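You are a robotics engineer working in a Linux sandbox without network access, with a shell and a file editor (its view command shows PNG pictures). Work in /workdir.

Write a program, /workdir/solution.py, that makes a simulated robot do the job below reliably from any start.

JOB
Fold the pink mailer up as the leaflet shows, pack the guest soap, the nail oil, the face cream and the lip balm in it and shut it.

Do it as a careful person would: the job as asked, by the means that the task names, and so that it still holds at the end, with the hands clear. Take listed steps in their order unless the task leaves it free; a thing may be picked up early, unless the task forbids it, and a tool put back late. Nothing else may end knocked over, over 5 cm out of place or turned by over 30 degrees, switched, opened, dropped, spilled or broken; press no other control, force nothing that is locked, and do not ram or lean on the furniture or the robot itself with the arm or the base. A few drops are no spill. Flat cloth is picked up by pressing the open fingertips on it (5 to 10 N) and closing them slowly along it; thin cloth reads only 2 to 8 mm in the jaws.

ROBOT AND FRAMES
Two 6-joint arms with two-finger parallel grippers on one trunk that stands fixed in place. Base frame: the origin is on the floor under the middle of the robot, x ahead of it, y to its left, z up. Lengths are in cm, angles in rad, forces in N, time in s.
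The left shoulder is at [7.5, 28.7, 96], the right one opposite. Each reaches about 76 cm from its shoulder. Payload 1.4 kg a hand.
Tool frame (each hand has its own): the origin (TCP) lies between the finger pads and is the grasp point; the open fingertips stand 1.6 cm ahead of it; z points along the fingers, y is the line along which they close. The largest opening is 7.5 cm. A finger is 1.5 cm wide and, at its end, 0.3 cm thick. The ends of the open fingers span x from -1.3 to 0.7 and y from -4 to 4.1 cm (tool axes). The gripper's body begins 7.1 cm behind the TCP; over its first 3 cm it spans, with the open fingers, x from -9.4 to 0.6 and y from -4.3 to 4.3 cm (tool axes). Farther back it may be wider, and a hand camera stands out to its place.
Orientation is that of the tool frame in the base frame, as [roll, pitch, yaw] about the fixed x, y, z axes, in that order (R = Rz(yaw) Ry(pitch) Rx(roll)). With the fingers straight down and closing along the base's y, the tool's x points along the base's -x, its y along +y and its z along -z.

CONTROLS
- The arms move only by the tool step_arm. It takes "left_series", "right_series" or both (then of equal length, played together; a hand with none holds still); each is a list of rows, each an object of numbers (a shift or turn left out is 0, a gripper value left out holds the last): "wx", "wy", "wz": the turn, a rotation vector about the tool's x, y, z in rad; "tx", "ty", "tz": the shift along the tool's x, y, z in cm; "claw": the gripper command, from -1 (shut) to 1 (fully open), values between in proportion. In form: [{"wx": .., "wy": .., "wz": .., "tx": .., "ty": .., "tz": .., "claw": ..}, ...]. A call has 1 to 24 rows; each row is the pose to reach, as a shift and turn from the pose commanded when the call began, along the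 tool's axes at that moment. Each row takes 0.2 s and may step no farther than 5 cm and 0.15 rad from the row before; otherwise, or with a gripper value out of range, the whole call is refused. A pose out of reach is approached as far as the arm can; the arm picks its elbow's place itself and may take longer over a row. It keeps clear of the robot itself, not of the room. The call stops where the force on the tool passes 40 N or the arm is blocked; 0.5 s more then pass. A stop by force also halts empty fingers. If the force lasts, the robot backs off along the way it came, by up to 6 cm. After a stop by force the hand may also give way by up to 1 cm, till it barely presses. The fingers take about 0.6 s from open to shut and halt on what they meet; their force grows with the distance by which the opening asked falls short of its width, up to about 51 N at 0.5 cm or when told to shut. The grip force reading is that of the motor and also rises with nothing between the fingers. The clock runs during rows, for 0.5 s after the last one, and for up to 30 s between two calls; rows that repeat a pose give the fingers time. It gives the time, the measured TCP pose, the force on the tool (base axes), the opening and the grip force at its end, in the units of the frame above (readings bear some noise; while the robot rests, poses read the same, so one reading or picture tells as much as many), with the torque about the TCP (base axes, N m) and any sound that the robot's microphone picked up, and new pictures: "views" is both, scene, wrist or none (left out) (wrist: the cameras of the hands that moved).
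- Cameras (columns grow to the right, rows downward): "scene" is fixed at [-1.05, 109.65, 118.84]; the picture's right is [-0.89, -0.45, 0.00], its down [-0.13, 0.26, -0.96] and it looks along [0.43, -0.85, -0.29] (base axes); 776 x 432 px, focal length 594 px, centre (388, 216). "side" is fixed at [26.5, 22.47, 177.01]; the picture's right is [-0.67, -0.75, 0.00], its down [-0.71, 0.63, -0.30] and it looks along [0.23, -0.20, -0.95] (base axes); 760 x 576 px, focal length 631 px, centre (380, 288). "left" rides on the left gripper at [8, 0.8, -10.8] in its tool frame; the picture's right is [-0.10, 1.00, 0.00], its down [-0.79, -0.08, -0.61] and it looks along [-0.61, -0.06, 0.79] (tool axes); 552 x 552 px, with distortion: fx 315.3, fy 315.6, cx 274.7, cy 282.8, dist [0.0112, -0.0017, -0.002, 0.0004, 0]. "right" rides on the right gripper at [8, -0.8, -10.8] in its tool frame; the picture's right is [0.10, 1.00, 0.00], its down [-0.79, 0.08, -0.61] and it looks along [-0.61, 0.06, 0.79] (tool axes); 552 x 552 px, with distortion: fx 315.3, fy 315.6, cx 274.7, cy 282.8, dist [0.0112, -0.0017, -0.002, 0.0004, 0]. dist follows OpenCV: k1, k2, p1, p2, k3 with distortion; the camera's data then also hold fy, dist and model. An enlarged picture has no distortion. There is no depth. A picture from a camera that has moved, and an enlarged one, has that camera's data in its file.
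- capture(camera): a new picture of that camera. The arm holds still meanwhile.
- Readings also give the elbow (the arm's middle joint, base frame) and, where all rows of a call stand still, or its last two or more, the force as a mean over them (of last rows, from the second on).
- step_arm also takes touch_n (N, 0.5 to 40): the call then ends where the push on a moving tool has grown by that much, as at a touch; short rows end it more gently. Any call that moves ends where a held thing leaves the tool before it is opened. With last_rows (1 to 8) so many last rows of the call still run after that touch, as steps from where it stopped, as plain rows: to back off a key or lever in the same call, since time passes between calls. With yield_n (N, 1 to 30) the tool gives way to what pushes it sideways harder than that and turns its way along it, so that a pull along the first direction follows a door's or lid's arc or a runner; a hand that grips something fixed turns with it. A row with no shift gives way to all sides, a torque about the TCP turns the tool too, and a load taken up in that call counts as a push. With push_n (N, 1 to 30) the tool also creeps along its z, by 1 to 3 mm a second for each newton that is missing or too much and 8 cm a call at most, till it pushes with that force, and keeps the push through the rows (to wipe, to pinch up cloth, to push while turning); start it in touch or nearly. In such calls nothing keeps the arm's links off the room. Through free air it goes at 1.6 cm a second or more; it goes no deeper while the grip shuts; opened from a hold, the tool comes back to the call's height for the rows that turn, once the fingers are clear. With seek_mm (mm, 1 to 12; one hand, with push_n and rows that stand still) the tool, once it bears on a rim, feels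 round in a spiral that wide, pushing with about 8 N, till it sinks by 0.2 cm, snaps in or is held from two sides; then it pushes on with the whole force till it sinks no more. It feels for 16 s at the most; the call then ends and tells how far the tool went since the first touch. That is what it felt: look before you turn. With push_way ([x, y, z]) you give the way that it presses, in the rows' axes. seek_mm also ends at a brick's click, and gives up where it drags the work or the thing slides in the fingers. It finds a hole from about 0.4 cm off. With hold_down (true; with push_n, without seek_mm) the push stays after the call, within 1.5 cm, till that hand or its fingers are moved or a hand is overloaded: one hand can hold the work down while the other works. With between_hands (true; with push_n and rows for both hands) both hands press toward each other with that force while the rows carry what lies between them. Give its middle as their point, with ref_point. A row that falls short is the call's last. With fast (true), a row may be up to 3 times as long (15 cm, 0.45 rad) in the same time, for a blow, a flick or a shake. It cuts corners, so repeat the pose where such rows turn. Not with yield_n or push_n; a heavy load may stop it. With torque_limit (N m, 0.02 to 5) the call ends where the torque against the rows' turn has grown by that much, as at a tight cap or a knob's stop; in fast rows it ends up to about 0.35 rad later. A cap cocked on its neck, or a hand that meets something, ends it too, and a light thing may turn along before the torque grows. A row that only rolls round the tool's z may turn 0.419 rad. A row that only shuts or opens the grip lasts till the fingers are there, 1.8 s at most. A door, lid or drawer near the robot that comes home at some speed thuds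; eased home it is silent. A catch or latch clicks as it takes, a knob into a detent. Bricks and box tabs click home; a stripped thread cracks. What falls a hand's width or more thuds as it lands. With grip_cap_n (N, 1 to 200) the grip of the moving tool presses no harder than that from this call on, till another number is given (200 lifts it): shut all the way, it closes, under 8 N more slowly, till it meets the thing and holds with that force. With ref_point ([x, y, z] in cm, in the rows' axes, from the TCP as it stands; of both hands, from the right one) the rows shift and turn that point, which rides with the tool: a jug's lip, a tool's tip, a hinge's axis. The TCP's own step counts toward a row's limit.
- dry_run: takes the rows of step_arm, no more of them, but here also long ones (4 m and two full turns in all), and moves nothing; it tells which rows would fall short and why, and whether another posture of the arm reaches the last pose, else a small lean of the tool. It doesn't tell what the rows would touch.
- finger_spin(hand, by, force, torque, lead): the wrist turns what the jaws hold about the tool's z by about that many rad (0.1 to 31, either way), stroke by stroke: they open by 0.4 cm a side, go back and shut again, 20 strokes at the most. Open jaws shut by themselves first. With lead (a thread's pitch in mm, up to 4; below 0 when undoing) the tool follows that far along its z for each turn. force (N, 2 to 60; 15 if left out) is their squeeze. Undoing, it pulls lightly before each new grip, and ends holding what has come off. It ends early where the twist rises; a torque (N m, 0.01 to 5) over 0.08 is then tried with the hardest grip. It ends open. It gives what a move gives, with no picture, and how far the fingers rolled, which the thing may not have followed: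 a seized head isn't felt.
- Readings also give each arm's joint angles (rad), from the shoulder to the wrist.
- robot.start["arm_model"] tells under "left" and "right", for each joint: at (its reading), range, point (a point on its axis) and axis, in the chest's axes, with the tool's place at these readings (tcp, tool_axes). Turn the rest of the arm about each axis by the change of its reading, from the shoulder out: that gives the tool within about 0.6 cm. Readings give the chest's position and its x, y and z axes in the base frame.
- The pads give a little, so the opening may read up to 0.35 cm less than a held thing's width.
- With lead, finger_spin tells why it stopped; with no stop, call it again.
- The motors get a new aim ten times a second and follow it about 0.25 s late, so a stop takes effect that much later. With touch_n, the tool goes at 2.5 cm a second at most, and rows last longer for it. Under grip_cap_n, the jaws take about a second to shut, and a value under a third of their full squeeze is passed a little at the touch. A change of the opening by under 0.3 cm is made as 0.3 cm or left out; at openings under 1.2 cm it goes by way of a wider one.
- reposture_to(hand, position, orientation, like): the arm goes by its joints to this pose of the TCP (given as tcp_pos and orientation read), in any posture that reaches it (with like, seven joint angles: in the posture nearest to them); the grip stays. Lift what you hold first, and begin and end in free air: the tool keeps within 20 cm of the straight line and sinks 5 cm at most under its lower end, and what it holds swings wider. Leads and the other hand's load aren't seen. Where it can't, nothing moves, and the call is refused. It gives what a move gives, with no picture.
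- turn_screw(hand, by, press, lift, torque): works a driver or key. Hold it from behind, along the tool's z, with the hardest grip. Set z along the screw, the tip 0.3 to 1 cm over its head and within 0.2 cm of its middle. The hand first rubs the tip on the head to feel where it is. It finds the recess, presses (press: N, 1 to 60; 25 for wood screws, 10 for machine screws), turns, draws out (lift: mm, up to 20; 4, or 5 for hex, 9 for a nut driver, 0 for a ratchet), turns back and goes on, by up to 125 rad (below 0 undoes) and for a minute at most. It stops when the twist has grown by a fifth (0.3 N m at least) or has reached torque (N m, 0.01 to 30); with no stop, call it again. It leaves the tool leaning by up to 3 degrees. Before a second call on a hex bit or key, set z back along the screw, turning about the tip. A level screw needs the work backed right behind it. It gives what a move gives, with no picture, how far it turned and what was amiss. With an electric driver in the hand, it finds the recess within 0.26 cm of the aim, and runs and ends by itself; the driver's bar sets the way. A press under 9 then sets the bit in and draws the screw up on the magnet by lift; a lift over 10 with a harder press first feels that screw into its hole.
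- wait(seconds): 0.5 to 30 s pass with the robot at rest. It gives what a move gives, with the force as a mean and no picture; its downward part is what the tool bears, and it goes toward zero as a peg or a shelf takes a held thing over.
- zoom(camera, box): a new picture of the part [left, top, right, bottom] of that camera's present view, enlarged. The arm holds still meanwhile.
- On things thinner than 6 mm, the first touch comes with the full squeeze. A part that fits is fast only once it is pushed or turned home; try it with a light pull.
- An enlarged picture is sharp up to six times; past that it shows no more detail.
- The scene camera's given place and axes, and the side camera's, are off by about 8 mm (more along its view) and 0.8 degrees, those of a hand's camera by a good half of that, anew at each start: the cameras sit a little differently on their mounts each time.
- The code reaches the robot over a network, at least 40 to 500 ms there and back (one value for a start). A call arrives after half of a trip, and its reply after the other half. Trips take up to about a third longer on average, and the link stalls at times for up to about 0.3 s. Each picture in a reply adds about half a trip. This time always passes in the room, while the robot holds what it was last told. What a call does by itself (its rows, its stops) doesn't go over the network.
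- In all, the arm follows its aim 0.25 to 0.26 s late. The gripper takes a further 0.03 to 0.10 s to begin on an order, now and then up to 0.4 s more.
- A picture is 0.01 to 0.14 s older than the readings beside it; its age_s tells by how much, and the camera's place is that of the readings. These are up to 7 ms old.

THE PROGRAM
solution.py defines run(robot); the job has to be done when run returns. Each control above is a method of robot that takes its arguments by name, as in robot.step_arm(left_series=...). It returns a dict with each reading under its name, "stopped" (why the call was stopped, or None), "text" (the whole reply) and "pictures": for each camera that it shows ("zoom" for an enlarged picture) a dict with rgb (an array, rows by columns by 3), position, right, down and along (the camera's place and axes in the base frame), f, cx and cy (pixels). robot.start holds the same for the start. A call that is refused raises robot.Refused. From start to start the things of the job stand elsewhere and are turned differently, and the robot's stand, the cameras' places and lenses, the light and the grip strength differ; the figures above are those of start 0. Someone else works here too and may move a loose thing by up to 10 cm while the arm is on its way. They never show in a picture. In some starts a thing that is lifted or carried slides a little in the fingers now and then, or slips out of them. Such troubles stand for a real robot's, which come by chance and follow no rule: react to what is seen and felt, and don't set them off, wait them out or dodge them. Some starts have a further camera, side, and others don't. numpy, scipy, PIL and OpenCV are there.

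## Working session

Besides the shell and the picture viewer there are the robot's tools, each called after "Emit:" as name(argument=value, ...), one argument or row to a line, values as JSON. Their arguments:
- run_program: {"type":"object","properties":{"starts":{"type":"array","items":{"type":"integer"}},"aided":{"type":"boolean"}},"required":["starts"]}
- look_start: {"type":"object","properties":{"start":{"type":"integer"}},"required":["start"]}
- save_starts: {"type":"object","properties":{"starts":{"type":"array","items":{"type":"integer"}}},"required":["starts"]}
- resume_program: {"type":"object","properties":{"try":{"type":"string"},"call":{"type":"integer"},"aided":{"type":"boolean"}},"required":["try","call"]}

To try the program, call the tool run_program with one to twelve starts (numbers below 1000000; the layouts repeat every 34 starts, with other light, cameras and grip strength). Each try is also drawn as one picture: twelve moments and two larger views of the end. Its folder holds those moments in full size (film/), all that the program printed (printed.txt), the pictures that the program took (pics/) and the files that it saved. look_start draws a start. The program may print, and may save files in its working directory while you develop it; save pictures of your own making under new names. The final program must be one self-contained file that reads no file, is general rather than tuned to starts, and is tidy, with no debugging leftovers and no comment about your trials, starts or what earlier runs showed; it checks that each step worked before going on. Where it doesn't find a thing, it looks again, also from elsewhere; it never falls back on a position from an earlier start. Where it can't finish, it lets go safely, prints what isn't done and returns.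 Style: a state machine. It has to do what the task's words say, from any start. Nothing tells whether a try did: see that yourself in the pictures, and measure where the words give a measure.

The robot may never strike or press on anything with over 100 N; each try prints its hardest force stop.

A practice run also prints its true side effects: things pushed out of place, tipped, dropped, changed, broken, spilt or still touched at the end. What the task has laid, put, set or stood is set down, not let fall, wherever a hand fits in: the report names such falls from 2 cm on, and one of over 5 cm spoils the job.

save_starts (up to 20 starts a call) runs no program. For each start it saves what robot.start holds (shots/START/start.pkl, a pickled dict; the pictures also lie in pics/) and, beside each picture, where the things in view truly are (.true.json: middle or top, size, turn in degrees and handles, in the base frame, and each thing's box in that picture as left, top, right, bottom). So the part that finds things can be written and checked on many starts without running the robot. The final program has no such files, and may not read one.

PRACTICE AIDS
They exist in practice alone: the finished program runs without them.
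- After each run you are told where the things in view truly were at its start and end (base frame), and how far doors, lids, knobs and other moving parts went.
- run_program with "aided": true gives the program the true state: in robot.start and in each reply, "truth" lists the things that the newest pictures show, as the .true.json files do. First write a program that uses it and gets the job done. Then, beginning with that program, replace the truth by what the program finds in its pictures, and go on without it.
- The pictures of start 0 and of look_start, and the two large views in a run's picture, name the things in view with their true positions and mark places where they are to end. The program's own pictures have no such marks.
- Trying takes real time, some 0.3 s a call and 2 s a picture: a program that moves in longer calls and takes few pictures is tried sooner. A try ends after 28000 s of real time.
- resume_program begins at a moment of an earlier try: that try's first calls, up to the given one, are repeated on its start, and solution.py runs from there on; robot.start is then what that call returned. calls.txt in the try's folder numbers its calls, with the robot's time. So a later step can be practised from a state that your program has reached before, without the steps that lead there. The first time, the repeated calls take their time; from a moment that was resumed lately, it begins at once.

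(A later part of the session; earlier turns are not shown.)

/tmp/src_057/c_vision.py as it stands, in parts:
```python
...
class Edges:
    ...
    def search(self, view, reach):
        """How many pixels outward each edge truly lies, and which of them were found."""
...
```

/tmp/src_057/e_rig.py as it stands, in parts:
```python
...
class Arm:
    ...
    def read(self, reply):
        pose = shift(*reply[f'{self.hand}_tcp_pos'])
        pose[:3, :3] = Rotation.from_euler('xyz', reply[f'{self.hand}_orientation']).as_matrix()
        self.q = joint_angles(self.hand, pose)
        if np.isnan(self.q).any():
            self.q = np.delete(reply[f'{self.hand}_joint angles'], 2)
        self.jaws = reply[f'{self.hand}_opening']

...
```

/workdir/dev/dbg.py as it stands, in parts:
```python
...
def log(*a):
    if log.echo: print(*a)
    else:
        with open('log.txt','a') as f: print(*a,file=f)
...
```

```bash
cd /workdir && for s in 44 48 19 20 21 46; do python dev/sum.py 062 $s | cut -c1-200; done | grep -v "^ear\|^pack" | head -150
```

```text
== 062_start44
SURVEY 51 true (44.16 32.16 23.7) (44.16 32.16 23.7) est (44.35 32.00 23.5) misfit 35 views 20 / 22 spots 0 edge 30.5 board [ 53. -17.  74.]
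turning_page drag > 61  (46 21 14) 
drag > 71  (41 16 -9) 
[l-0.45 @71] > 92  front=62 back=35
front [l-0.19 @92] > 108  front=81
back [r-0.57 @108] > 126  back=79 tuck=-4
[r-0.36 @165] > 178  back=71 lid=0 ro=0 rfe=85
tilting l [l-0.03 @191] > 204  lo=29 lt=3
tilting r [r-0.05 @204] > 216  ro=30
rolls r carry > 227  (39 18 1) 
[r-1.85 @227] <click, click> > 271  front=85 back=88 lo=89 lt=93 rfe=91 rbe=85 ro=50 li=86 rt=55 ri=51 ERR lt+13 rt+19 ri-19
ridge l [l-0.13 @271] > 289  front=91 ERR rt+19 ri-17
ridge r [r-0.82 @289] > 304  front=85 rt=66 ERR rt+11 ri-11
roll r [r-1.07 @304] <click, click> > 323  front=91 ro=90 rt=93 ri=86 ERR rt+13 ri-14
ridge r [r-0.29 @323] > 338  
[r-0.59 @448] > 464  tuck=57
wing l [l-1.06 @464] > 485  lw=88
wing r carry > 498  (39 8 18) 
[r-0.82 @498] > 519  rw=94
shutting [l-0.88 @519] > 534  tuck=90 lid=80 ERR lid-11
lid [l0.00 @534] > 544  lid=95 lw=63 ERR lw-25
END 546 1620.7 clicks 4 cpu 268 {'left': array([0.
== 062_start48
SURVEY 53 true (45.20 18.60 44.0) (45.20 18.60 44.0) est (45.81 18.60 44.1) misfit 46 views 20 / 22 spots 0 edge 23.0 board [ 43. -19.  74.]
turning_page drag > 63  (44 18 16) 
drag > 73  (40 18 -2) 
[l-0.41 @73] T:83 left missed card; > 89  
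turning_page [l-0.42 @89] T:99 left missed card; > 105  back=3
turning_page [r-0.63 @105] > 127  (41 18 -3) back=36 front=61 rw=3
front [r-0.21 @127] > 143  front=81
back [l-0.40 @143] > 163  back=80
carry > 225  (39 18 -11) 
carry > 236  (39 21 -6) 
[r-0.31 @236] > 250  back=70 rbe=84
tilting l [l-0.06 @250] > 261  lo=27 lt=4
tilting r [l-0.03 @261] > 274  ro=31
rolls l carry > 286  (42 19 15) 
[l-1.37 @286] <click, click> > 331  front=91 back=88 lo=52 lt=32 ro=90 li=75 rt=93 ri=86 ERR rt+12
ridge r [r-0.05 @331] > 346  lt=35 li=71 ERR rfe-5
ridge l [l-0.44 @346] > 360  lt=49 li=67
roll l [l-1.09 @360] > 379  lo=91 lt=93 li=86 rfe=83 ERR lt+20 rfe-6 rbe-7
ridge l [l-0.24 @379] <click, click> > 393  rfe=86
[r-0.47 @490] > 506  tuck=58
wing l carry > 517  (37 7 2) 
[l-0.72 @517] > 538  lw=87
wing r [r-0.93 @538] > 559  lw=84 rw=21
wing l [l-0.52 @559] > 576  lw=88
wing r [r-0.92 @576] > 596  rw=93
shutting carry > 607  (34 8 35) 
[l-0.28 @607] > 624  tuck=85 lw=108 rw=100 lid=80 ERR lid-11 lw+19 rw+8
lid [l0.00 @624] > 634  lid=89 tuck=89 ERR lw+19 rw+8
END 636 1968.2 clicks 4 cpu 253 {'left': array([0.
== 062_start19
SURVEY 52 true (38.10 25.26 -11.0) (38.12 25.25 -11.1) est (38.29 25.90 -10.9) misfit 36 views 20 / 22 spots 0 edge 24.2 board [ 48. -16.  74.]
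turning_page [l-0.44 @52] T:58 left lost card; > 63  (38 26 -11) 
turning_page [l-0.41 @63] > 84  front=62 back=36
front [l-0.21 @84] > 101  front=81
back [l-0.36 @101] > 121  back=80
[l-0.93 @146] > 161  back=74 lbe=87
carry {188 ] right hand out of reach, : r} T:188 a move was cut short: out of reach; > 194  
tilting l carry! drag > 218  (38 19 -12) 
[l-0.03 @218] > 230  lo=30
tilting r [l-0.05 @230] > 241  ro=29
rolls r carry > 252  (41 19 -2) 
[r-1.89 @252] <click, click> > 296  front=86 back=90 lbe=90 lo=90 rbe=37 ro=51 lt=93 li=86 rt=43 ri=62 ERR lfe-6 lt+11 li-11 ri-6
ridge l [l-0.18 @296] > 314  front=91 rbe=40 ERR lfe-6 ri-8
ridge r carry > 325  (43 20 20)  ERR lfe-5 ri-8
[r-0.39 @325] > 339  rt=61 ri=57 ERR lfe-5
roll r [r-1.32 @339] <click, click> > 358  rbe=85 ro=90 rt=93 ri=86 ERR rbe-5 rt+13 ri-14
ridge r [r-0.06 @358] > 373  
[r-0.51 @467] > 482  tuck=56
wing l [l-0.77 @482] > 503  lw=88
wing r [r-0.99 @503] > 523  rw=93
shutting carry > 534  (36 7 40) 
[l-0.25 @534] > 548  tuck=83 lw=48 lid=92 ERR tuck-5 lw-41
END 550 1701.9 clicks 4 cpu 265 {'left': array([0.
== 062_start20
SURVEY 52 true (43.16 31.14 -2.2) (43.18 31.16 -2.1) est (43.36 31.40 -2.0) misfit 29 views 20 / 22 spots 0 edge 28.0 board [51. -4. 74.]
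turning_page drag > 62  (38 32 -21) 
drag > 72  (37 32 -30) 
[l-1.52 @72] > 94  front=63 back=35
front [l-0.12 @94] > 111  front=82
back [r-0.58 @111] > 130  back=79 lid=3
[l-0.74 @155] > 169  back=71 lbe=85
[r-0.35 @182] > 198  rfe=85
carry > 221  (40 30 -35) 
[r-0.73 @221] > 235  back=72 rbe=85
tilting l [l-0.21 @235] > 246  lo=27
tilting r carry > 258  (41 19 -32) rfe=82
[l-0.00 @258] > 270  rfe=85 ro=30
rolls r carry > 281  (38 22 -5) 
carry > 293  (40 22 -1) lt=3
[r-2.98 @293] <click, click> > 339  front=91 back=88 lbe=90 lo=90 lt=93 rfe=88 rbe=4 ro=51 li=86 rt=46 ri=62 ERR lt+12 rbe-81 rt+9 ri-8
ridge l [l-0.25 @339] > 357  front=86 rfe=91 rt=50 ri=57 ERR rt+13 ri-12
ridge r carry > 368  (37 32 12) front=90 lbe=71 lo=92 rbe=29 ri=60 ERR rfe+5 rbe-56 rt+11 ri-10
[r-0.50 @368] > 383  lfe=85 lo=89 ro=53 rt=60 ERR lfe-5 ri-5
roll r carry > 394  (35 18 8) lbe=83 rt=65 ri=54 ERR lbe-6 rt+9 ri-9
[r-1.12 @394] <click, click> > 413  rbe=83 ro=88 rt=93 ri=86 ERR rbe-7 rt+12 ri-13
ridge r carry > 425  (37 30 19)  ERR lfe-5 lbe-5 rt+12
[r-0.14 @425] > 441   ERR rbe-5
[r-0.61 @571] > 586  tuck=56
wing l [l-0.78 @586] > 607  lw=91
wing r carry > 619  (38 19 30) 
[r-1.01 @619] > 640  rw=88
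shutting carry > 651  (37 17 40) 
[l-0.31 @651] > 666  tuck=89 lid=90
END 668 1987.3 clicks 4 cpu 344 {'left': array([0.
== 062_start21
SURVEY 53 true (43.76 25.72 4.6) (43.77 25.72 4.6) est (43.66 25.61 4.4) misfit 46 views 20 / 23 spots 0 edge 29.5 board [ 53. -15.  74.]
turning_page drag > 63  (42 24 -20) 
[l-0.45 @63] T:73 left missed card; > 79  back=3
turning_page [l-0.81 @79] > 101  back=35 front=62
front [l-0.23 @101] > 119  front=75
front [l-0.13 @119] > 137  front=81
back [r-0.69 @137] > 155  back=79
[l-0.54 @181] > 195  back=73 lid=0 ro=0 rt=0 ri=0 lbe=84
[r-0.63 @221] > 234  rbe=83
tilting l [l-0.03 @234] > 245  lo=29
tilting r [l-0.40 @245] > 259  ro=30
rolls r carry > 271  (41 14 -14) 
[r-1.75 @271] <click, click> > 315  front=90 back=89 lbe=81 lo=89 rbe=0 ro=50 lt=93 li=86 rt=55 ri=50 ERR lt+12 rbe-85 rt+21 ri-19
ridge l [l-0.15 @315] > 330  lbe=84 ERR rt+22 ri-20
ridge r carry > 341  (36 24 15) rbe=90 ERR lfe-5 rt+19 ri-18
[r-0.37 @341] > 356  rbe=86 ro=53 rt=64 ERR rt+8 ri-9
roll r carry > 367  (40 14 12) rt=69 ri=49 ERR rt+13 ri-13
[r-1.07 @367] <click, click> > 386  ro=89 rt=93 ri=86 ERR lfe-5 lbe-5 rt+13
ridge r carry > 397  (35 20 20) lo=88 rfe=96 rbe=98 ERR lfe-5 rfe+6 rt+13 ri-14
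[r-0.17 @397] > 412   ERR lfe-5 rfe+6
[r-0.61 @504] > 519  tuck=57
wing l [l-0.90 @519] > 540  lw=89
wing r [r-1.04 @540] T:552 right lost card; > 558  lid=3 rw=27
wing r carry > 569  (37 7 11) lid=0
[r-0.67 @569] > 589  rw=90
shutting [l-0.82 @589] > 605  tuck=95 lid=84 ERR lid-7
lid [l0.00 @605] > 616  lid=80 rw=112 ERR lid-11 rw+22
lid [l0.00 @616] > 625  lid=83 tuck=94 lw=108 rw=108 ERR lid-8 tuck+6 lw+19
END 627 1905.2 clicks 4 cpu 242 {'left': array([0.
== 062_start46
SURVEY 53 true (42.66 6.50 -17.3) (42.67 6.50 -17.4) est (43.17 6.63 -17.3) misfit 41 views 21 / 23 spots 0 edge 27.5 board [ 43. -34.  74.]
turning_page [l-0.23 @53] > 74  (44 6 -17) front=61 back=37
front [l-0.08 @74] > 92  front=84
back [r-0.52 @92] > 110  back=79
[l-0.62 @136] > 152  front=73 lbe=88
[r-0.37 @177] > 190  rbe=83
tilting l [l-0.01 @190] > 202  lo=30
tilting r [r-0.00 @202] > 215  ro=29
rolls r [r-1.75 @215] <click, click> > 260  front=91 back=87 lbe=90 lo=90 rbe=93 ro=52 lt=93 li=86 rt=36 ri=68 ERR lt+11 rbe+9
ridge l [l-0.10 @260] > 275  rt=41 ri=64 ERR rt+7 ri-7
ridge r [r-0.33 @275] > 290  rt=60 ri=57 ERR rbe+6 rt+5 ri-5
```

```bash
cd /workdir && cat > dev/pages.py <<'E'
import sys,glob,re
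for d in sorted(sum((glob.glob('/workdir/runs/'+g+'_start*') for g in sys.argv[1:]),[])):
    try: L=open(d+'/log.txt').read().split('\n')
    except: continue
    place=''
    for i,l in enumerate(L):
        if l.startswith('SURVEY'): place=re.search(r'est (\(.*?\))',l)[1]
        if 'LOOK' in l: place=re.search(r'(\(.*?\))',l)[1]+(re.search(r' back=\d+',l) or [''])[0]
        if l.startswith('-- '): cur=l.split()[1]
        if l.strip().startswith('plan') and cur=='turning_page':
            h=l.split()[1][0]; out=[]; res='ok'
            for m in L[i+1:]:
                if 'LOOK' in m: res+=(re.search(r' back=\d+',m) or [''])[0]; break
                if 'TROUBLE' in m: res='LOST' if 'lost' in m else 'MISS' if 'missed' in m else 'FORCE' if 'force' in m else 'OTHER'
                t=m.split()
                if t and t[0]=='.' and t[2]==h: out.append(re.sub(r'\s+',' ',m[m.index('err')+4:m.index('jaw')]).replace('[ ','[').replace(' ]',']'))
            print(d.split('/')[-1].replace('_start',':'),l.split()[-1],place,h,' '.join(l.split()[3:6]),'|'.join(out[:2]),res)
E
python dev/pages.py 055 057 062
```

```text
055:12 53 (43.17 6.63 -17.3) l [-8.1,3.6,0.5] up[-1,0,10] cam[0,10,0] [0.4 -0.1 0.1] F [6.2 -0.1 -0.7] |[0.2 -0. -0.4] F [4.9 0.1 0.8]  ok back=36
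055:13 72 (40.64 13.80 101.5) r [-8.1,4.2,0.9] up[-1,5,8] cam[1,9,-5] [0.4 0.2 0.2] F [7.3 -0.9 -3.7] |[-0.5 0.3 -0.9] F [6.6 0.6 -1.6]  MISS
055:13 87 (40.66 13.78 101.2) r [-8.1,5.5,0.8] up[-1,5,9] cam[1,9,-5] [0.4 0.3 0.1] F [6.9 -0.4 -3.] |[-0.3 0.3 -0.9] F [6.1 1.1 -1.3]  ok back=37
055:17 74 (36.83 21.30 -7.2) l [-8.1,3.0,0.5] up[-1,0,10] cam[0,-10,0] [0.6 0.3 0.1] F [6.3 -0.5 -1.7] |[4.2 0.6 1.4] F [1.9 -1. -2.]  LOST back=3
055:17 85 (36.91 21.37 -7.4) back=3 l [-8.1,4.1,0.6] up[-1,0,10] cam[0,-10,0] [0.6 0.2 0.] F [6. 0.2 0.4] |[1.2 0.2 0.3] F [4.5 -0.2 -0.4]  ok back=34
055:22 54 (45.68 33.23 -89.7) l [-8.1,-7.3,0.5] up[-1,0,10] cam[0,-10,0] [0.3 -0.3 0.] F [6.5 0.1 -1.8] |[0. -0.2 -0.7] F [6.6 0.3 0.4]  ok back=37
055:5 54 (47.62 15.76 -52.3) l [-8.1,-5.1,0.4] up[-1,0,10] cam[0,-10,0] [0.3 -0. 0.1] F [6.6 0.3 -1.6] |[-0.4 -0. -0.5] F [6. -0.2 0.4]  MISS
055:5 70 (47.63 15.79 -52.3) l [-8.1,-2.9,0.6] up[-1,0,10] cam[0,-10,0] [0.3 -0.2 0.] F [6.5 0.5 -1.3] |[0.3 -0.1 -0.6] F [4.4 0.2 0.9]  ok back=37
055:6 63 (37.18 6.53 33.7) r [-8.1,-3.2,0.9] up[-2,-2,10] cam[0,10,2] [0.5 -0.4 0.2] F [7. 1.2 -3.7] |[3.3 -0.8 1.2] F [2. 1. -1.6]  LOST
055:6 74 (37.34 6.68 33.7) r [-8.1,-3.6,0.9] up[-2,-2,10] cam[0,10,2] [0.3 -0.2 0.1] F [6.8 0.7 -2.8] |[-0.5 -0.2 -0.6] F [5.7 0.1 -1.6]  MISS
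055:6 89 (37.42 6.63 33.5) r [-8.1,-3.2,1.0] up[-2,-2,10] cam[0,10,2] [0.3 -0.4 0.1] F [7.2 1.3 -3.4] |[2.8 -0.6 0.5] F [2.5 0.5 -1.1]  LOST
055:6 101 (37.37 6.75 33.3) r [-8.1,-2.9,1.0] up[-2,-2,10] cam[0,10,2] [0.4 -0.4 0.2] F [7. 1.2 -3.1] |[-0.4 -0.3 -0.6] F [6.1 0.5 -2.2]  MISS
055:6 117 (37.48 6.65 33.2) r [-8.1,-3.8,0.9] up[-2,-2,10] cam[0,10,2] [0.3 -0.4 0.1] F [7. 1.1 -3.1] |[-0.5 -0.4 -0.5] F [6.1 0.5 -2.4]  MISS
055:6 135 (37.37 6.65 33.4) r [-8.1,-2.9,0.8] up[-1,-2,10] cam[0,10,2] [0.4 -0.4 0.1] F [6.9 1.1 -2.9] |[-0.5 -0.4 -0.8] F [6.1 0.4 -1.8]  MISS
055:6 151 (37.39 6.63 33.4) r [-8.1,-3.2,0.7] up[-1,-2,10] cam[0,10,2] [0.3 -0.3 0.] F [6.8 0.7 -2.5] |[-0.4 -0.3 -0.8] F [5.9 0.1 -1.3]  MISS
055:6 166 (37.33 6.61 33.5) r [-8.1,-3.7,0.7] up[-1,-2,10] cam[0,10,2] [0.3 -0.3 -0.1] F [6.6 0.5 -2.6] |[-0.2 -0.3 -0.7] F [5.8 0.1 -1.8]  ok back=35
055:8 65 (42.02 9.44 87.7) r [-8.1,5.6,0.6] up[-1,5,9] cam[1,9,-5] [0.3 0.4 0.2] F [7.4 -1.5 -4.2] |[-0.5 0.4 -0.8] F [6.4 0.4 -1.7]  MISS
055:8 80 (42.01 9.39 87.7) r [-8.1,5.8,0.8] up[-1,5,9] cam[1,9,-5] [0.3 0.3 0.1] F [6.9 -0.6 -3.] |[-0.6 0.3 -0.8] F [6.2 0.5 -1.1]  MISS
055:8 95 (42.02 9.33 87.7) r [-8.1,5.6,0.7] up[-1,5,9] cam[1,9,-5] [0.3 0.5 0.] F [6.8 -0.9 -3.1] |[-0.4 0.5 -0.9] F [6.1 0.3 -1.1]  MISS
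055:8 110 (42.07 9.41 87.5) r [-8.1,5.6,0.8] up[-1,5,9] cam[1,9,-5] [0.3 0.3 0.1] F [6.9 -0.7 -3.] |[-0.5 0.3 -0.8] F [6.6 0.4 -2.1]  MISS
055:8 125 (42.02 9.32 87.3) r [-8.1,4.2,0.9] up[-1,5,8] cam[1,9,-5] [0.4 0.4 0.1] F [7.2 -1.2 -3.7] |[-0.5 0.4 -0.8] F [6.1 0.6 -1.6]  MISS
055:8 140 (42.05 9.29 87.4) r [-8.2,5.6,1.1] up[-2,5,9] cam[1,9,-5] [0.3 0.4 0.1] F [7. -0.6 -3.2] |[2.9 0.7 0.6] F [1.9 -0.3 -1.]  LOST
055:8 151 (42.05 9.24 87.3) r [-8.1,5.2,1.0] up[-2,5,9] cam[1,9,-5] [0.3 0.4 0.1] F [7.1 -1. -3.4] |[-0.3 0.5 -0.9] F [5.6 0.6 -0.3]  MISS
055:8 166 (41.97 9.22 87.1) r [-8.2,3.9,1.2] up[-2,5,8] cam[1,9,-5] [0.4 0.4 0.1] F [6.9 -1. -3.3] |[-0.1 0.4 -0.6] F [5.3 0.3 -1.]  ok back=31
057:10 74 (38.98 21.13 -4.8) l [-8.1,-4.4,0.5] up[-1,0,10] cam[0,-10,0] [0.4 0.1 0.] F [6.6 -0.4 -2.1] |[0.6 0.2 0.1] F [5.4 -0.6 -1.6]  ok back=35
057:11 73 (42.76 11.20 -1.1) l [-8.1,-3.0,0.8] up[-2,0,10] cam[0,10,0] [0.5 0.2 -0.3] F [5.4 -0.7 0.8] |[0.6 0.5 -0.3] F [4.4 -0.7 1.5]  ok back=35
057:14 62 (39.13 10.82 79.4) r [-8.1,2.9,0.8] up[-1,3,9] cam[0,-10,3] [0.3 0.4 0.] F [7.3 -1.5 -3.9] |[-0.4 0.3 -0.6] F [6.3 -0.4 -1.9]  MISS
057:14 89 (37.49 9.30 86.2) r [-8.1,2.9,0.8] up[-1,4,9] cam[0,9,-4] [0.3 0.5 0.1] F [6.9 -0.7 -3.] |[-0.3 0.5 -0.5] F [6.4 -0.3 -1.6]  MISS
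057:14 106 (37.51 9.21 86.1) r [-8.1,2.9,0.9] up[-1,3,9] cam[0,9,-3] [0.3 0.3 0.2] F [7. -0.3 -2.9] |[-0.3 0.3 -0.3] F [6.5 0.3 -1.9]  MISS
057:14 132 (35.12 9.08 90.6) r [-8.1,4.2,1.0] up[-2,2,10] cam[0,10,-2] [0.3 0.1 0.1] F [6.7 -0.1 -1.8] |[-0.4 0.1 -0.5] F [6.2 0.5 -0.3]  MISS
057:14 158 (39.00 7.25 82.9) r [-8.1,-4.6,0.9] up[-1,5,8] cam[1,8,-5] [0.3 0.4 0.1] F [6.8 -0.7 -3.1] |[-0.3 0.4 -0.6] F [6.4 0.2 -2.1]  LOST back=9
057:14 183 (40.26 6.78 74.2) back=6 r [-8.1,4.0,0.7] up[-1,2,10] cam[0,-10,2] [0.5 0.3 0.2] F [6.8 -1. -3.6] |[1.1 0.3 0.2] F [5. -0.8 -2.5]  ok back=35
057:16 55 (37.90 13.58 -13.6) l [-8.1,-3.4,0.4] up[-1,0,10] cam[0,-10,0] [0.4 0.5 0.2] F [7. -1.5 -4.3] |[0.1 0.4 -0.4] F [5.3 0.1 -0.2]  LOST back=4
057:16 68 (37.90 13.59 -13.6) back=4 l [-8.1,-3.5,0.4] up[-1,0,10] cam[0,-10,0] [0.5 0.3 0.2] F [6.5 -1. -3.] |[0.8 0.2 0.2] F [5.4 -0.6 -2.6]  ok back=35
057:46 54 (43.19 6.63 -17.2) l [-8.1,3.5,0.6] up[-2,0,10] cam[0,10,0] [0.3 0. 0.2] F [6.8 -0.3 -1.9] |[3.2 -0.9 1.2] F [2.3 0.6 -0.9]  LOST
057:46 66 (43.33 6.57 -17.3) l [-8.1,3.9,0.8] up[-2,0,10] cam[0,-10,0] [0.4 0.2 -0.] F [6.5 -0.4 -1.9] |[0.8 0.3 0.2] F [5.4 -0.8 -2.3]  ok back=36
057:7 86 (35.41 11.13 1.8) l [-8.1,3.1,0.8] up[-2,0,10] cam[0,10,0] [0.4 0.2 -0.2] F [4.9 -0.6 1.8] |[0.3 0.3 -0.2] F [4.4 -0.4 1.9]  ok back=35
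057:9 65 (36.88 16.59 -11.9) l [-8.1,3.7,0.5] up[-1,0,10] cam[0,-10,0] [0.2 0. 0.1] F [6.8 -0.2 -2.5] |[0.2 0.1 0.] F [6. -0.1 -1.4]  LOST back=4
057:9 77 (36.87 16.60 -12.0) back=4 l [-8.1,3.7,0.5] up[-1,0,10] cam[0,-10,0] [0.4 0.1 0.1] F [6.7 -0.4 -2.4] |[0.8 0.1 0.2] F [5.6 -0.1 -1.7]  ok back=36
062:19 52 (38.29 25.90 -10.9) l [-8.1,-4.4,0.4] up[-1,0,10] cam[0,10,0] [0.3 -0.4 0.] F [6.6 0.7 -0.7] |[2.5 -0.4 0.3] F [-0.5 0. 1.8]  LOST
062:19 63 (38.39 25.97 -11.1) l [-8.1,-4.1,0.5] up[-1,0,10] cam[0,10,0] [0.3 -0.3 0.] F [6.6 0.5 -0.7] |[1.3 -0.4 -0.] F [1.5 -0.1 0.2]  ok back=36
062:20 72 (37.34 31.85 -30.1) l [-8.1,3.5,0.7] up[-2,0,10] cam[0,-10,0] [0.3 0. 0.] F [6.3 0.3 -0.2] |[1.7 0.4 -0.1] F [-0.3 0.2 1.3]  ok back=35
062:21 63 (42.31 24.21 -19.7) l [-8.1,-4.0,0.7] up[-2,0,10] cam[0,-10,0] [0.3 0.2 0.2] F [7. -0.4 -1.8] |[2. 0.6 0.1] F [-0.5 -0.3 1.7]  MISS back=3
062:21 79 (42.49 24.23 -20.1) back=3 l [-8.1,-4.2,0.8] up[-2,0,10] cam[0,-10,0] [0.4 0.2 0.2] F [6.9 -0.4 -1.8] |[0.9 0.4 -0.3] F [1. 0. 1.2]  ok back=35
062:44 71 (40.60 16.22 -9.0) l [-8.1,-5.0,0.7] up[-2,1,10] cam[0,-10,1] [0.3 0.4 -0.2] F [6.2 -0.5 -0.7] |[0.6 0.3 -0.5] F [1.7 0.5 0.4]  ok back=35
062:46 53 (43.17 6.63 -17.3) l [-8.1,-3.5,0.6] up[-2,0,10] cam[0,-10,0] [0.4 0.2 0.2] F [6.9 -0.7 -3.2] |[2.2 0.1 0.3] F [0.6 0.3 -1.2]  ok back=37
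062:48 73 (40.08 17.88 -1.6) l [-8.1,-3.6,0.6] up[-1,0,10] cam[0,10,0] [0.3 0. 0.1] F [6.7 -0.3 -1.2] |[1.4 -0.5 -0.1] F [1. 0.2 1.1]  MISS
062:48 89 (40.13 18.10 -2.9) l [-8.1,-4.3,0.7] up[-2,0,10] cam[0,10,0] [0.3 -0.2 0.1] F [6.9 0. -1.2] |[1.9 -0.6 0.] F [0.1 0.2 0.7]  MISS back=3
062:48 105 (40.20 18.25 -3.5) back=3 r [-8.1,-5.5,1.0] up[-1,-6,8] cam[1,-8,-5] [0.5 -0.8 0.1] F [6.9 1.8 -3.8] |[0.2 -0.7 -1.4] F [2.7 -1.3 0.4]  ok back=36
062:51 77 (33.36 11.32 89.0) r [-8.1,3.7,0.5] up[-1,2,10] cam[0,-10,2]  OTHER
062:51 91 (33.35 11.30 88.9) r [-8.1,3.0,0.5] up[-1,1,10] cam[0,-10,1] [0.2 0.2 0.2] F [7.5 -1.2 -4.1] |[2. 0.7 -0.5] F [-0.1 0.1 0.3]  LOST
062:51 112 (35.19 11.83 95.4) r [-8.1,-3.7,1.0] up[-1,5,8] cam[1,8,-5] [0.3 0.3 0.2] F [7.6 -1.4 -3.9] |[1.7 0.9 -0.9] F [0.1 0.9 0.5]  LOST
062:51 124 (35.20 11.74 95.5) r [-8.1,-4.0,1.1] up[-1,5,8] cam[1,8,-5] [0.3 0.3 0.1] F [7.6 -1.3 -3.9]  FORCE
062:51 137 (35.25 11.66 95.4) r [-8.2,-4.8,1.2] up[-2,6,8] cam[1,8,-6] [0.2 0.4 0.1] F [7.6 -1.5 -3.9] |[1.5 1.1 -0.8] F [0.5 0.4 -0.2]  MISS
062:51 162 (35.93 10.15 105.0) r [-8.1,5.8,0.8] up[-2,1,10] cam[0,10,-1] [0.2 0.2 0.1] F [6.8 -0.4 -1.4] |[1.4 -0.1 -0.5] F [0.6 0.5 1.]  MISS
062:51 178 (35.90 10.12 105.0) r [-8.1,6.6,0.7] up[-1,0,10] cam[0,10,0] [0.2 0.2 0.] F [6.7 -0.3 -1.3] |[-1.6 0.3 -0.8] F [6. 0.3 -0.2]  FORCE back=7
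062:51 195 (36.01 10.06 105.1) back=7 r [-8.1,6.5,0.6] up[-1,1,10] cam[0,10,-1] [0.4 0.1 0.1] F [6.5 -0.2 -1.3] |[0.3 0.2 -0.9] F [2.1 0.4 1.5]  ok back=28
```

```bash
cd /workdir; cat src/b_box.py | sed -n 1,170p
```

```text
# ---------------------------------------------------------------- the mailer

CARD = 0.3
HALF_DEPTH, HALF_WIDTH = 5.68, 9.33
WALLS, FLAP = ('front', 'back'), ('outer', 'top', 'inner')
YIELD = np.array([0.8, 1.1, 0])  # N cm at which each cm of a crease along u or v gives way


def _arc(u, v, radius, first, last, count):
    return [(u + radius * np.cos(a), v + radius * np.sin(a)) for a in np.linspace(first, last, count) * DEG]


def _both_halves(half):
    return half + [(u, -v) for u, v in half[::-1] if abs(v) > 1e-6]


def _make_panels():
    """For each panel of the flat blank: its parent, a point and the axis of its crease, and its outline."""
    panels = {
        'base': (None, (0, 0), (1, 0), _both_halves([(-5.68, 9.33), (5.68, 9.33)])),
        'front': ('base', (-5.68, 0), (0, 1),
                  _both_halves([(-5.68, 9.0), (-11.43, 9.0)] + _arc(-11.43, 0, 1.05, 90, 0, 4))),
        'back': ('base', (5.68, 0), (0, -1), _both_halves([(5.68, 9.0), (11.4, 9.0)])),
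        'lid': ('back', (11.4, 0), (0, -1), _both_halves([(11.4, 8.2), (22.3, 8.2)])),
        'tuck': ('lid', (22.3, 0), (0, -1), _both_halves([(22.3, 7.73)] + _arc(25.25, 5.53, 2.2, 90, 0, 5)))}
    ear = [(6.0, 9.0), (6.0, 13.75), (6.4, 14.22), (9.65, 14.22), (11.05, 11.7), (11.25, 9.0)]
    wing = [(11.65, 8.2), (12.1, 9.65), (13.0, 10.85), (14.4, 12.0), (16.25, 13.07), (19.93, 13.07), (21.65, 8.2)]
    for side, s in SIDE.items():
        for name, parent, crease, outline in (
                ('front ear', 'front', 9.0, [(-u, v) for u, v in ear]),
                ('back ear', 'back', 9.0, ear),
                ('outer', 'base', 9.33, [(-5.78, 9.33), (5.78, 9.33), (5.78, 15.15), (-5.78, 15.15)]),
                ('top', f'{side} outer', 15.15, [(-5.38, 15.15), (5.38, 15.15), (5.35, 15.85), (-5.35, 15.85)]),
                ('inner', f'{side} top', 15.85, [(-5.35, 15.85), (5.35, 15.85), (5.05, 21.37), (4.0, 21.37), (3.8, 21.7),
                                                (2.1, 21.7), (1.9, 21.37), (-1.9, 21.37), (-2.1, 21.7), (-3.8, 21.7),
                                                (-4.0, 21.37), (-5.05, 21.37)]),
                ('wing', 'lid', 8.2, wing)):
            panels[f'{side} {name}'] = (parent, (0, s * crease), (s, 0), [(u, s * v) for u, v in outline])
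    return panels


PANELS = _make_panels()
NAMES = list(PANELS)
LATCHED = {name: {'top': 93, 'inner': 86}.get(name.split()[-1], 89.7) for name in NAMES if name.split()[-1] in (*WALLS, *FLAP, 'ear')}
PARENT = [NAMES.index(p[0]) if p[0] else -1 for p in PANELS.values()]
CREASE_AT = np.array([(*p[1], 0.0) for p in PANELS.values()])
CREASE_AXIS = np.array([(*p[2], 0.0) for p in PANELS.values()])
OUTLINES = [np.array([(u, v, 0.0) for u, v in p[3]]) for p in PANELS.values()]
CREASE_MOMENT = {name: np.ptp(outline[np.abs((outline - at) @ np.cross(axis, EZ)) < 0.01] @ (axis * YIELD))
                 for name, outline, at, axis in list(zip(NAMES, OUTLINES, CREASE_AT, CREASE_AXIS))[1:]}
HULLS = [ConvexHull(outline[:, :2]).equations for outline in OUTLINES]


def _ancestry():
    """[i, j] tells whether panel i moves with the crease of panel j."""
    moves = np.eye(len(NAMES), dtype=bool)
    for i in range(1, len(NAMES)):
        moves[i] |= moves[PARENT[i]]
    return moves


def _panel_chart():
    chart = np.full((1000, 1000), 255, np.uint8)
    for i, outline in enumerate(OUTLINES):
        cv2.fillPoly(chart, [np.round((outline[:, :2] + [15, 25]) * 320).astype(np.int32)], i, shift=4)
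    return chart


MOVES_WITH = _ancestry()
PANEL_CHART = _panel_chart()


def panel_at(points):
    """The number of the panel at these points of the flat blank; 255 off it."""
    cell = np.clip(np.nan_to_num((points[..., :2] + [15, 25]) * 20 + 0.5), 0, 999).astype(int)
    return PANEL_CHART[cell[..., 1], cell[..., 0]]


def _rim_samples(spacing=0.5):
    """Points along all outlines: their panel, place, outward direction, and whether they lie on a cut edge."""
    rows = []
    for i, outline in enumerate(OUTLINES):
        ends = np.roll(outline, -1, 0)
        winding = np.sign(np.cross(outline, ends)[:, 2].sum())
        for a, b in zip(outline, ends):
            count = int(np.linalg.norm(b - a) / spacing)
            outward = winding * np.cross(unit(b - a), EZ)
            rows += [(i, a + (b - a) * (k + 0.5) / count, outward) for k in range(count)]
    panel, point, outward = map(np.array, zip(*rows))
    return panel, point, outward, panel_at(point + 0.12 * outward) == 255


def _face_samples():
    points = np.array([(u, v, 0.0) for u in np.arange(-11.3, 28) for v in np.arange(-21.0, 22)])
    panel = panel_at(points)
    return np.r_[panel[panel != 255], RIM_PANEL[RIM_CUT]], np.r_[points[panel != 255], RIM_POINT[RIM_CUT]]


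RIM_PANEL, RIM_POINT, RIM_OUT, RIM_CUT = _rim_samples()
FACE_PANEL, FACE_POINT = _face_samples()


class Mailer:
    """The mailer's place (x, y, yaw), its creases' angles (in degrees when indexed) and the panel that it lies on."""

    def __init__(self, place, angles=None, lying='base'):
        self.place = np.array(place, float)
        self.lying = lying
        self.angles = np.zeros(len(NAMES)) if angles is None else np.array(angles, float)

    def __getitem__(self, name):
        return self.angles[NAMES.index(name)] / DEG

    def rolled(self, side):
        return self[f'{side} outer'] > 78 and sum(self[f'{side} {part}'] for part in FLAP) > 235

    def curled(self, side):
        """Whether a side flap has been rolled in before; it is then taken by its outer wall."""
        return self[f'{side} top'] + self[f'{side} inner'] > 60

    def changed(self, angles=(), place=None, lying='base'):
        other = Mailer(self.place if place is None else place, self.angles, lying)
        for name, angle in dict(angles).items():
            other.angles[NAMES.index(name)] = angle * DEG
        return other

    @property
    def pose(self):
        return on_table(self.place)

    def frames(self):
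        """For each panel, the pose that takes it from the flat blank to where it is."""
        folds = np.tile(np.eye(4), (len(NAMES), 1, 1))
        folds[:, :3, :3] = Rotation.from_rotvec(CREASE_AXIS * self.angles[:, None]).as_matrix()
        folds[:, :3, 3] = CREASE_AT - np.einsum('nij,nj->ni', folds[:, :3, :3], CREASE_AT)
        for i in range(1, len(NAMES)):
            folds[i] = folds[PARENT[i]] @ folds[i]
        return self.pose @ shift(z=CARD / 2) @ inv(folds[NAMES.index(self.lying)]) @ folds

    def frame(self, name):
        """One panel's pose in the mailer's own frame."""
        return inv(self.pose) @ self.frames()[NAMES.index(name)]

    def points(self):
        """Points all over the card."""
        return apply(self.frames()[FACE_PANEL], FACE_POINT[:, None])[:, 0]

    def distance(self, points, panels=NAMES):
        """How far points are from the card."""
        flat = np.ascontiguousarray(points.reshape(-1, 3).T, np.float32)
        nearest = np.full(flat.shape[1], np.inf, np.float32)
        for name, back, hull in zip(NAMES, inv(self.frames()), HULLS):
            if name in panels:
                planes = np.r_[back[2:3], hull @ back[[0, 1, 3]]].astype(np.float32)
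                beyond = planes[:, :3] @ flat + planes[:, 3:]
                nearest = np.minimum(nearest, beyond[0]**2 + np.maximum(beyond[1:].max(0), 0)**2)
        return np.sqrt(nearest).reshape(points.shape[:-1]) - CARD / 2

    def by_crease(self, name, along, radius, angle=None, behind=0.0):
        """A point of the mailer's frame on a panel folded to an angle, or so far behind its outer face."""
        i = NAMES.index(name)
        shape = self if angle is None else self.changed({name: angle})
        flat = CREASE_AT[i] + np.multiply.outer(along, np.abs(CREASE_AXIS[i])) + radius * np.cross(EZ, CREASE_AXIS[i])
        return apply(inv(self.pose) @ shape.frames()[i], np.atleast_2d(flat - (behind + CARD / 2) * EZ))
```

```bash
cd /workdir && sed -n 1,150p src/e_rig.py; cat rs.sh; cat dev/e60.py; grep -n "def yielding" -A14 src/a_base.py; grep -n "^TIP\|^WIDE" src/*.py
```

```text
# ---------------------------------------------------------------- moving

ROWS = 24  # in one call


class Arm:
    """One arm's model, what it was last told, and points around the thing that it carries (in the tool frame)."""

    def __init__(self, hand, start):
        self.hand = hand
        self.read(start)
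        picture = start['pictures'][hand]
        camera = shift(*picture['position'])
        camera[:3, :3] = Rotation.from_matrix(np.array([picture[k] for k in ('right', 'down', 'along')]).T).as_matrix()
        self.model = ArmModel(hand, inv(tool_pose(hand, self.q)) @ camera)
        self.balance = WhiteBalance()
        self.lags = [np.array([0.25, 0.84, 0.49, 0.55, 0.46, 0.44]) * DEG]
        self.opening, self.load = self.jaws, None
        self.forget_aim()

    def read(self, reply):
        pose = shift(*reply[f'{self.hand}_tcp_pos'])
        pose[:3, :3] = Rotation.from_euler('xyz', reply[f'{self.hand}_orientation']).as_matrix()
        self.q = joint_angles(self.hand, pose)
        if np.isnan(self.q).any():
            self.q = np.delete(reply[f'{self.hand}_joint angles'], 2)
        self.jaws = reply[f'{self.hand}_opening']

    def forget_aim(self):
        self.aim, self.told, self.way, self.adrift = self.q, self.q, np.zeros(6), True

    @property
    def pose(self):
        return self.model.tool(self.q, self.way)

    def loaded_pose(self, force):
        return self.model.tool(self.q - UNREAD_GIVE * yielding(self.hand, self.q, force), self.way)

    @property
    def aimed_pose(self):
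        return self.model.tool(self.aim)

    def balls(self):
        return arm_balls(self.model, self.q, self.jaws)

    def orders(self, path):
        """The angles to ask for along a path: each joint is led by as much as its friction holds it back."""
        lead = np.median(self.lags, 0) - self.model.errors[ArmModel.BACKLASH]
        orders = []
        for q in path:
            self.way = np.where(np.abs(q - self.aim) > 2e-4, np.sign(q - self.aim), self.way)
            self.aim = q
            orders.append(np.clip(q + lead * self.way, JOINT_LOW + 0.01, JOINT_HIGH - 0.01))
        return np.array(orders)

    def series(self, rows):
        """The rows (six joint angles and the opening) as the robot takes them."""
        moves = as_six(inv(tool_pose(self.hand, self.told)) @ tool_pose(self.hand, rows[:, :6]))
        self.told, self.opening = rows[-1, :6], rows[-1, 6]
        return [dict(zip(('tx', 'ty', 'tz', 'wx', 'wy', 'wz', 'claw'), map(float, row)))
                for row in np.c_[moves, np.clip(2 * rows[:, 6] / WIDE - 1, -1, 1)]]


def strides(poses):
    """The shift and the turn from each pose to the next."""
    six = as_six(inv(poses[:-1]) @ poses[1:])
    return np.linalg.norm(six[:, :3], axis=1), np.linalg.norm(six[:, 3:], axis=1)


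def subdivided(rows, counts):
    """The rows after the first, with each step cut into so many equal ones."""
    return np.concatenate([np.linspace(a, b, int(n) + 1)[1:] for a, b, n in zip(rows[:-1], rows[1:], counts)])


class Rig:
    """Moves the arms along true poses and takes views."""

    def __init__(self, robot):
        self.robot = robot
        self.arms = {hand: Arm(hand, robot.start) for hand in SIDE}
        self.room = Room()
        self.random = np.random.default_rng(0)
        self.reply = robot.start
        self.clicks = 0

    def note(self, reply):
        self.reply = reply
        self.clicks += sum(line.count('click') for line in reply['text'].splitlines() if line.startswith('heard'))
        for arm in self.arms.values():
            arm.read(reply)

    def view(self, hand, picture=None):
        arm = self.arms[hand]
        picture = picture or self.robot.capture(camera=hand)['pictures'][hand]
        balls = np.r_[np.c_[arm.balls(), BALL_RADII + 0.35][BEHIND_TIP < 10],
                      np.c_[self.arms[OTHER[hand]].balls(), BALL_RADII + 0.5]]
        return View(picture, arm.balance, hand, arm.q, arm.way, arm.model.camera(arm.q, arm.way), balls)

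    def wait(self, seconds):
        self.note(self.robot.wait(seconds=float(seconds)))

    def play(self, paths):
        """Runs paths of rows (six joint angles and the opening), one for each hand that moves."""
        length, orders = max(len(path) for path in paths.values()), {}
        for hand, path in paths.items():
            path = np.asarray(path)[np.minimum(np.arange(length), len(path) - 1)]
            if joint_room(path[:, :6]).min() < -0.03:
                raise Trouble(f'the {hand} arm cannot reach')
            orders[hand] = np.c_[self.arms[hand].orders(path[:, :6]), path[:, 6]]
        orders = {hand: orders.get(hand, np.tile([*arm.told, arm.opening], (length, 1))) for hand, arm in self.arms.items()}
        while any(len(rows) for rows in orders.values()):
            orders = self.step(orders)

    def step(self, orders):
        """Makes one call out of the first of these orders and returns those that are left."""
        orders = {hand: np.r_[[[*self.arms[hand].told, self.arms[hand].opening]], rows] for hand, rows in orders.items()}
        far, turned = np.max([strides(tool_pose(hand, rows[:, :6])) for hand, rows in orders.items()], 0)
        counts = np.ceil(np.maximum(far / 4.6, turned / 0.14) + 1e-6)
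        orders = {hand: np.r_[rows[:1], subdivided(rows, counts)] for hand, rows in orders.items()}
        self.note(self.robot.step_arm(**{f'{hand}_series': self.arms[hand].series(rows[1:ROWS + 1]) for hand, rows in orders.items()}))
        done = self.rows_done(orders)
        return {hand: rows[done + 1:] for hand, rows in orders.items()}

    def rows_done(self, orders):
        """How many rows the last call has run; if it ended early, what the arms are told now is worked out."""
        short = re.search(r'(\w+) hand out of reach.*?row (\d+).*?short by ([\d.]+) cm', self.reply['text'])
        lost_touch = re.search(r'row (\d+).*held thing left', self.reply['stopped'] or '')
        if lost_touch:
            for arm in self.arms.values():
                arm.told, arm.adrift = arm.q, True
            return int(lost_touch[1]) - 1
        if not short and not self.reply['stopped']:
            return ROWS
        if "robot's body" in self.reply['text']:
            self.room.body_front = min(self.room.body_front + 0.5, 18.6)
        for hand, arm in self.arms.items():
            arm.forget_aim()
            if not self.reply['stopped']:
                ends = orders[hand][int(short[2]) - 1:][:2, :6]
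                share = min(float(short[3]) / (strides(tool_pose(hand, ends))[0][0] + 0.01), 1) * (hand == short[1])
                arm.told = ends[1] + share * (ends[0] - ends[1])
        raise Trouble(f'a move was cut short: {self.reply["stopped"] or "out of reach"}')

    def grip(self, hand, opening, force):
        """Moves the fingers alone; from now on they squeeze no harder than this force."""
        self.arms[hand].opening = opening
        rows = [{'claw': float(2 * opening / WIDE - 1)}] * 6
        self.note(self.robot.step_arm(**{f'{hand}_series': rows}, grip_cap_n=float(force)))
#!/bin/bash
# ./rs.sh "RUN:CALL RUN:CALL" file...   builds a solution.py that resumes from one of these checkpoints
cd /workdir; L=$1; shift; ./mk.sh dev/x.py "$@"; echo "CK=[" >> solution.py
for k in $L; do echo "r'''$(cat runs/${k%:*}/ck$(printf %03d ${k#*:}).txt)'''," >> solution.py; done; echo "]" >> solution.py
def peek(job,txt,side='right'):
    b=job.bench; r=b.rig.robot; a=b.rig.arms[b.holder or side]
    T=(zoom(r,'scene',apply(b.mailer.pose,np.array([[0,9.*SIDE[side],3]]))[0],30).get('truth') or [])+(r.capture(camera=a.hand).get('truth') or [])
    A=true_angles(T); R=b.mailer.pose
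    print(r.n,txt,' '.join(f"{''.join(w[0] for w in k.split()) if ' ' in k else k}={v:.1f}" for k,v in sorted(A.items()) if k in WALLS or k in [f'{side} {p}' for p in FLAP]),'tip',np.round(apply(inv(R),tip_of(a.pose)[None])[0],2),'F',np.round(tip_force(a)@R[:3,:3],1),'jaw',a.jaws,b.rig.reply[a.hand+'_finger_force'],'clicks',b.rig.clicks,b.rig.reply['stopped'] or '')
def press(b,f0,f1):
    P,o,F=(p[-1:] for p in b.held); fs=np.linspace(f0,f1,5)
    b.follow(b.holder,np.repeat(P,5,0),np.full(5,b.rig.arms[b.holder].opening),F*[1,1,0]-np.outer(fs,EZ))
def clamp(job,side):
    b=job.bench; st=rolling_side(b.mailer,b.rig.random,side); st.keys[st.pause].force=st.keys[st.pause-1].force
    p=Planner(b.rig,st).plan(b.mailer.place); print(plan_text(st,p))
    park=b.park; b.work(p.hold[0],OTHER[p.hand],p.hold[1]); b.work(st,p.hand,p.way)
def before(job):
    b=job.bench; peek(job,'start'); clamp(job,'right'); peek(job,'clamped'); h=b.holder
    if VARIANT==1:
        b.rig.grip(h,0.0,6); peek(job,'cap6'); b.rig.wait(2); peek(job,'wait')
        press(b,0,7); peek(job,'7'); press(b,7,14); peek(job,'14'); press(b,14,20); peek(job,'20'); press(b,20,0); b.rig.grip(h,1.6,200)
    if VARIANT==2:
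        press(b,0,14); peek(job,'14'); press(b,14,20); peek(job,'20'); press(b,20,26); peek(job,'26'); press(b,26,0)
    b.leaving=tuple(x[6:] for x in b.leaving); b.let_go(); peek(job,'released')
    raise Stop
def main(robot):
    job=DEV['job']=restore(robot,CK)
    try: before(job)
    except Stop: pass
163:def yielding(hand, q, force):
164-    """How far the soft joints give when the fingertips push with a force (N)."""
165-    links, s = link_poses(hand, q), SIDE[hand]
166-    axes = np.stack([link[..., :3, :3] @ axis for link, axis in zip(links, (-s * EZ, EY, EY, EY, s * EX, -s * EZ))], -2)
167-    pivots = np.stack([link[..., :3, 3] for link in links[:5] + links[4:5]], -2)
168-    moves = np.cross(axes, apply(links[5], TIP * EZ[None]) - pivots)
169-    return (moves * np.asarray(force)[..., None, :]).sum(-1) / JOINT_STIFFNESS
170-
171-
172-class ArmModel:
173-    """Where a tool and its camera truly are, given the motors' angles."""
174-
175-    OFFSET, SAG, PLAY, BACKLASH, FOOT, MOUNT = (slice(k, k + 6) for k in range(0, 36, 6))
176-    USUAL = np.r_[np.zeros(6), np.array([0, .05, .05, .35, .35, 0, 0, .05, 0, .1, .22, 0,
177-                                         -.17, -.04, 0, -.04, -.07, -.03]) * DEG, 0, 0, 0, 0, -DEG, 0, np.zeros(6)]
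src/a_base.py:95:TIP = 1.6
src/a_base.py:96:WIDE = 7.5
```

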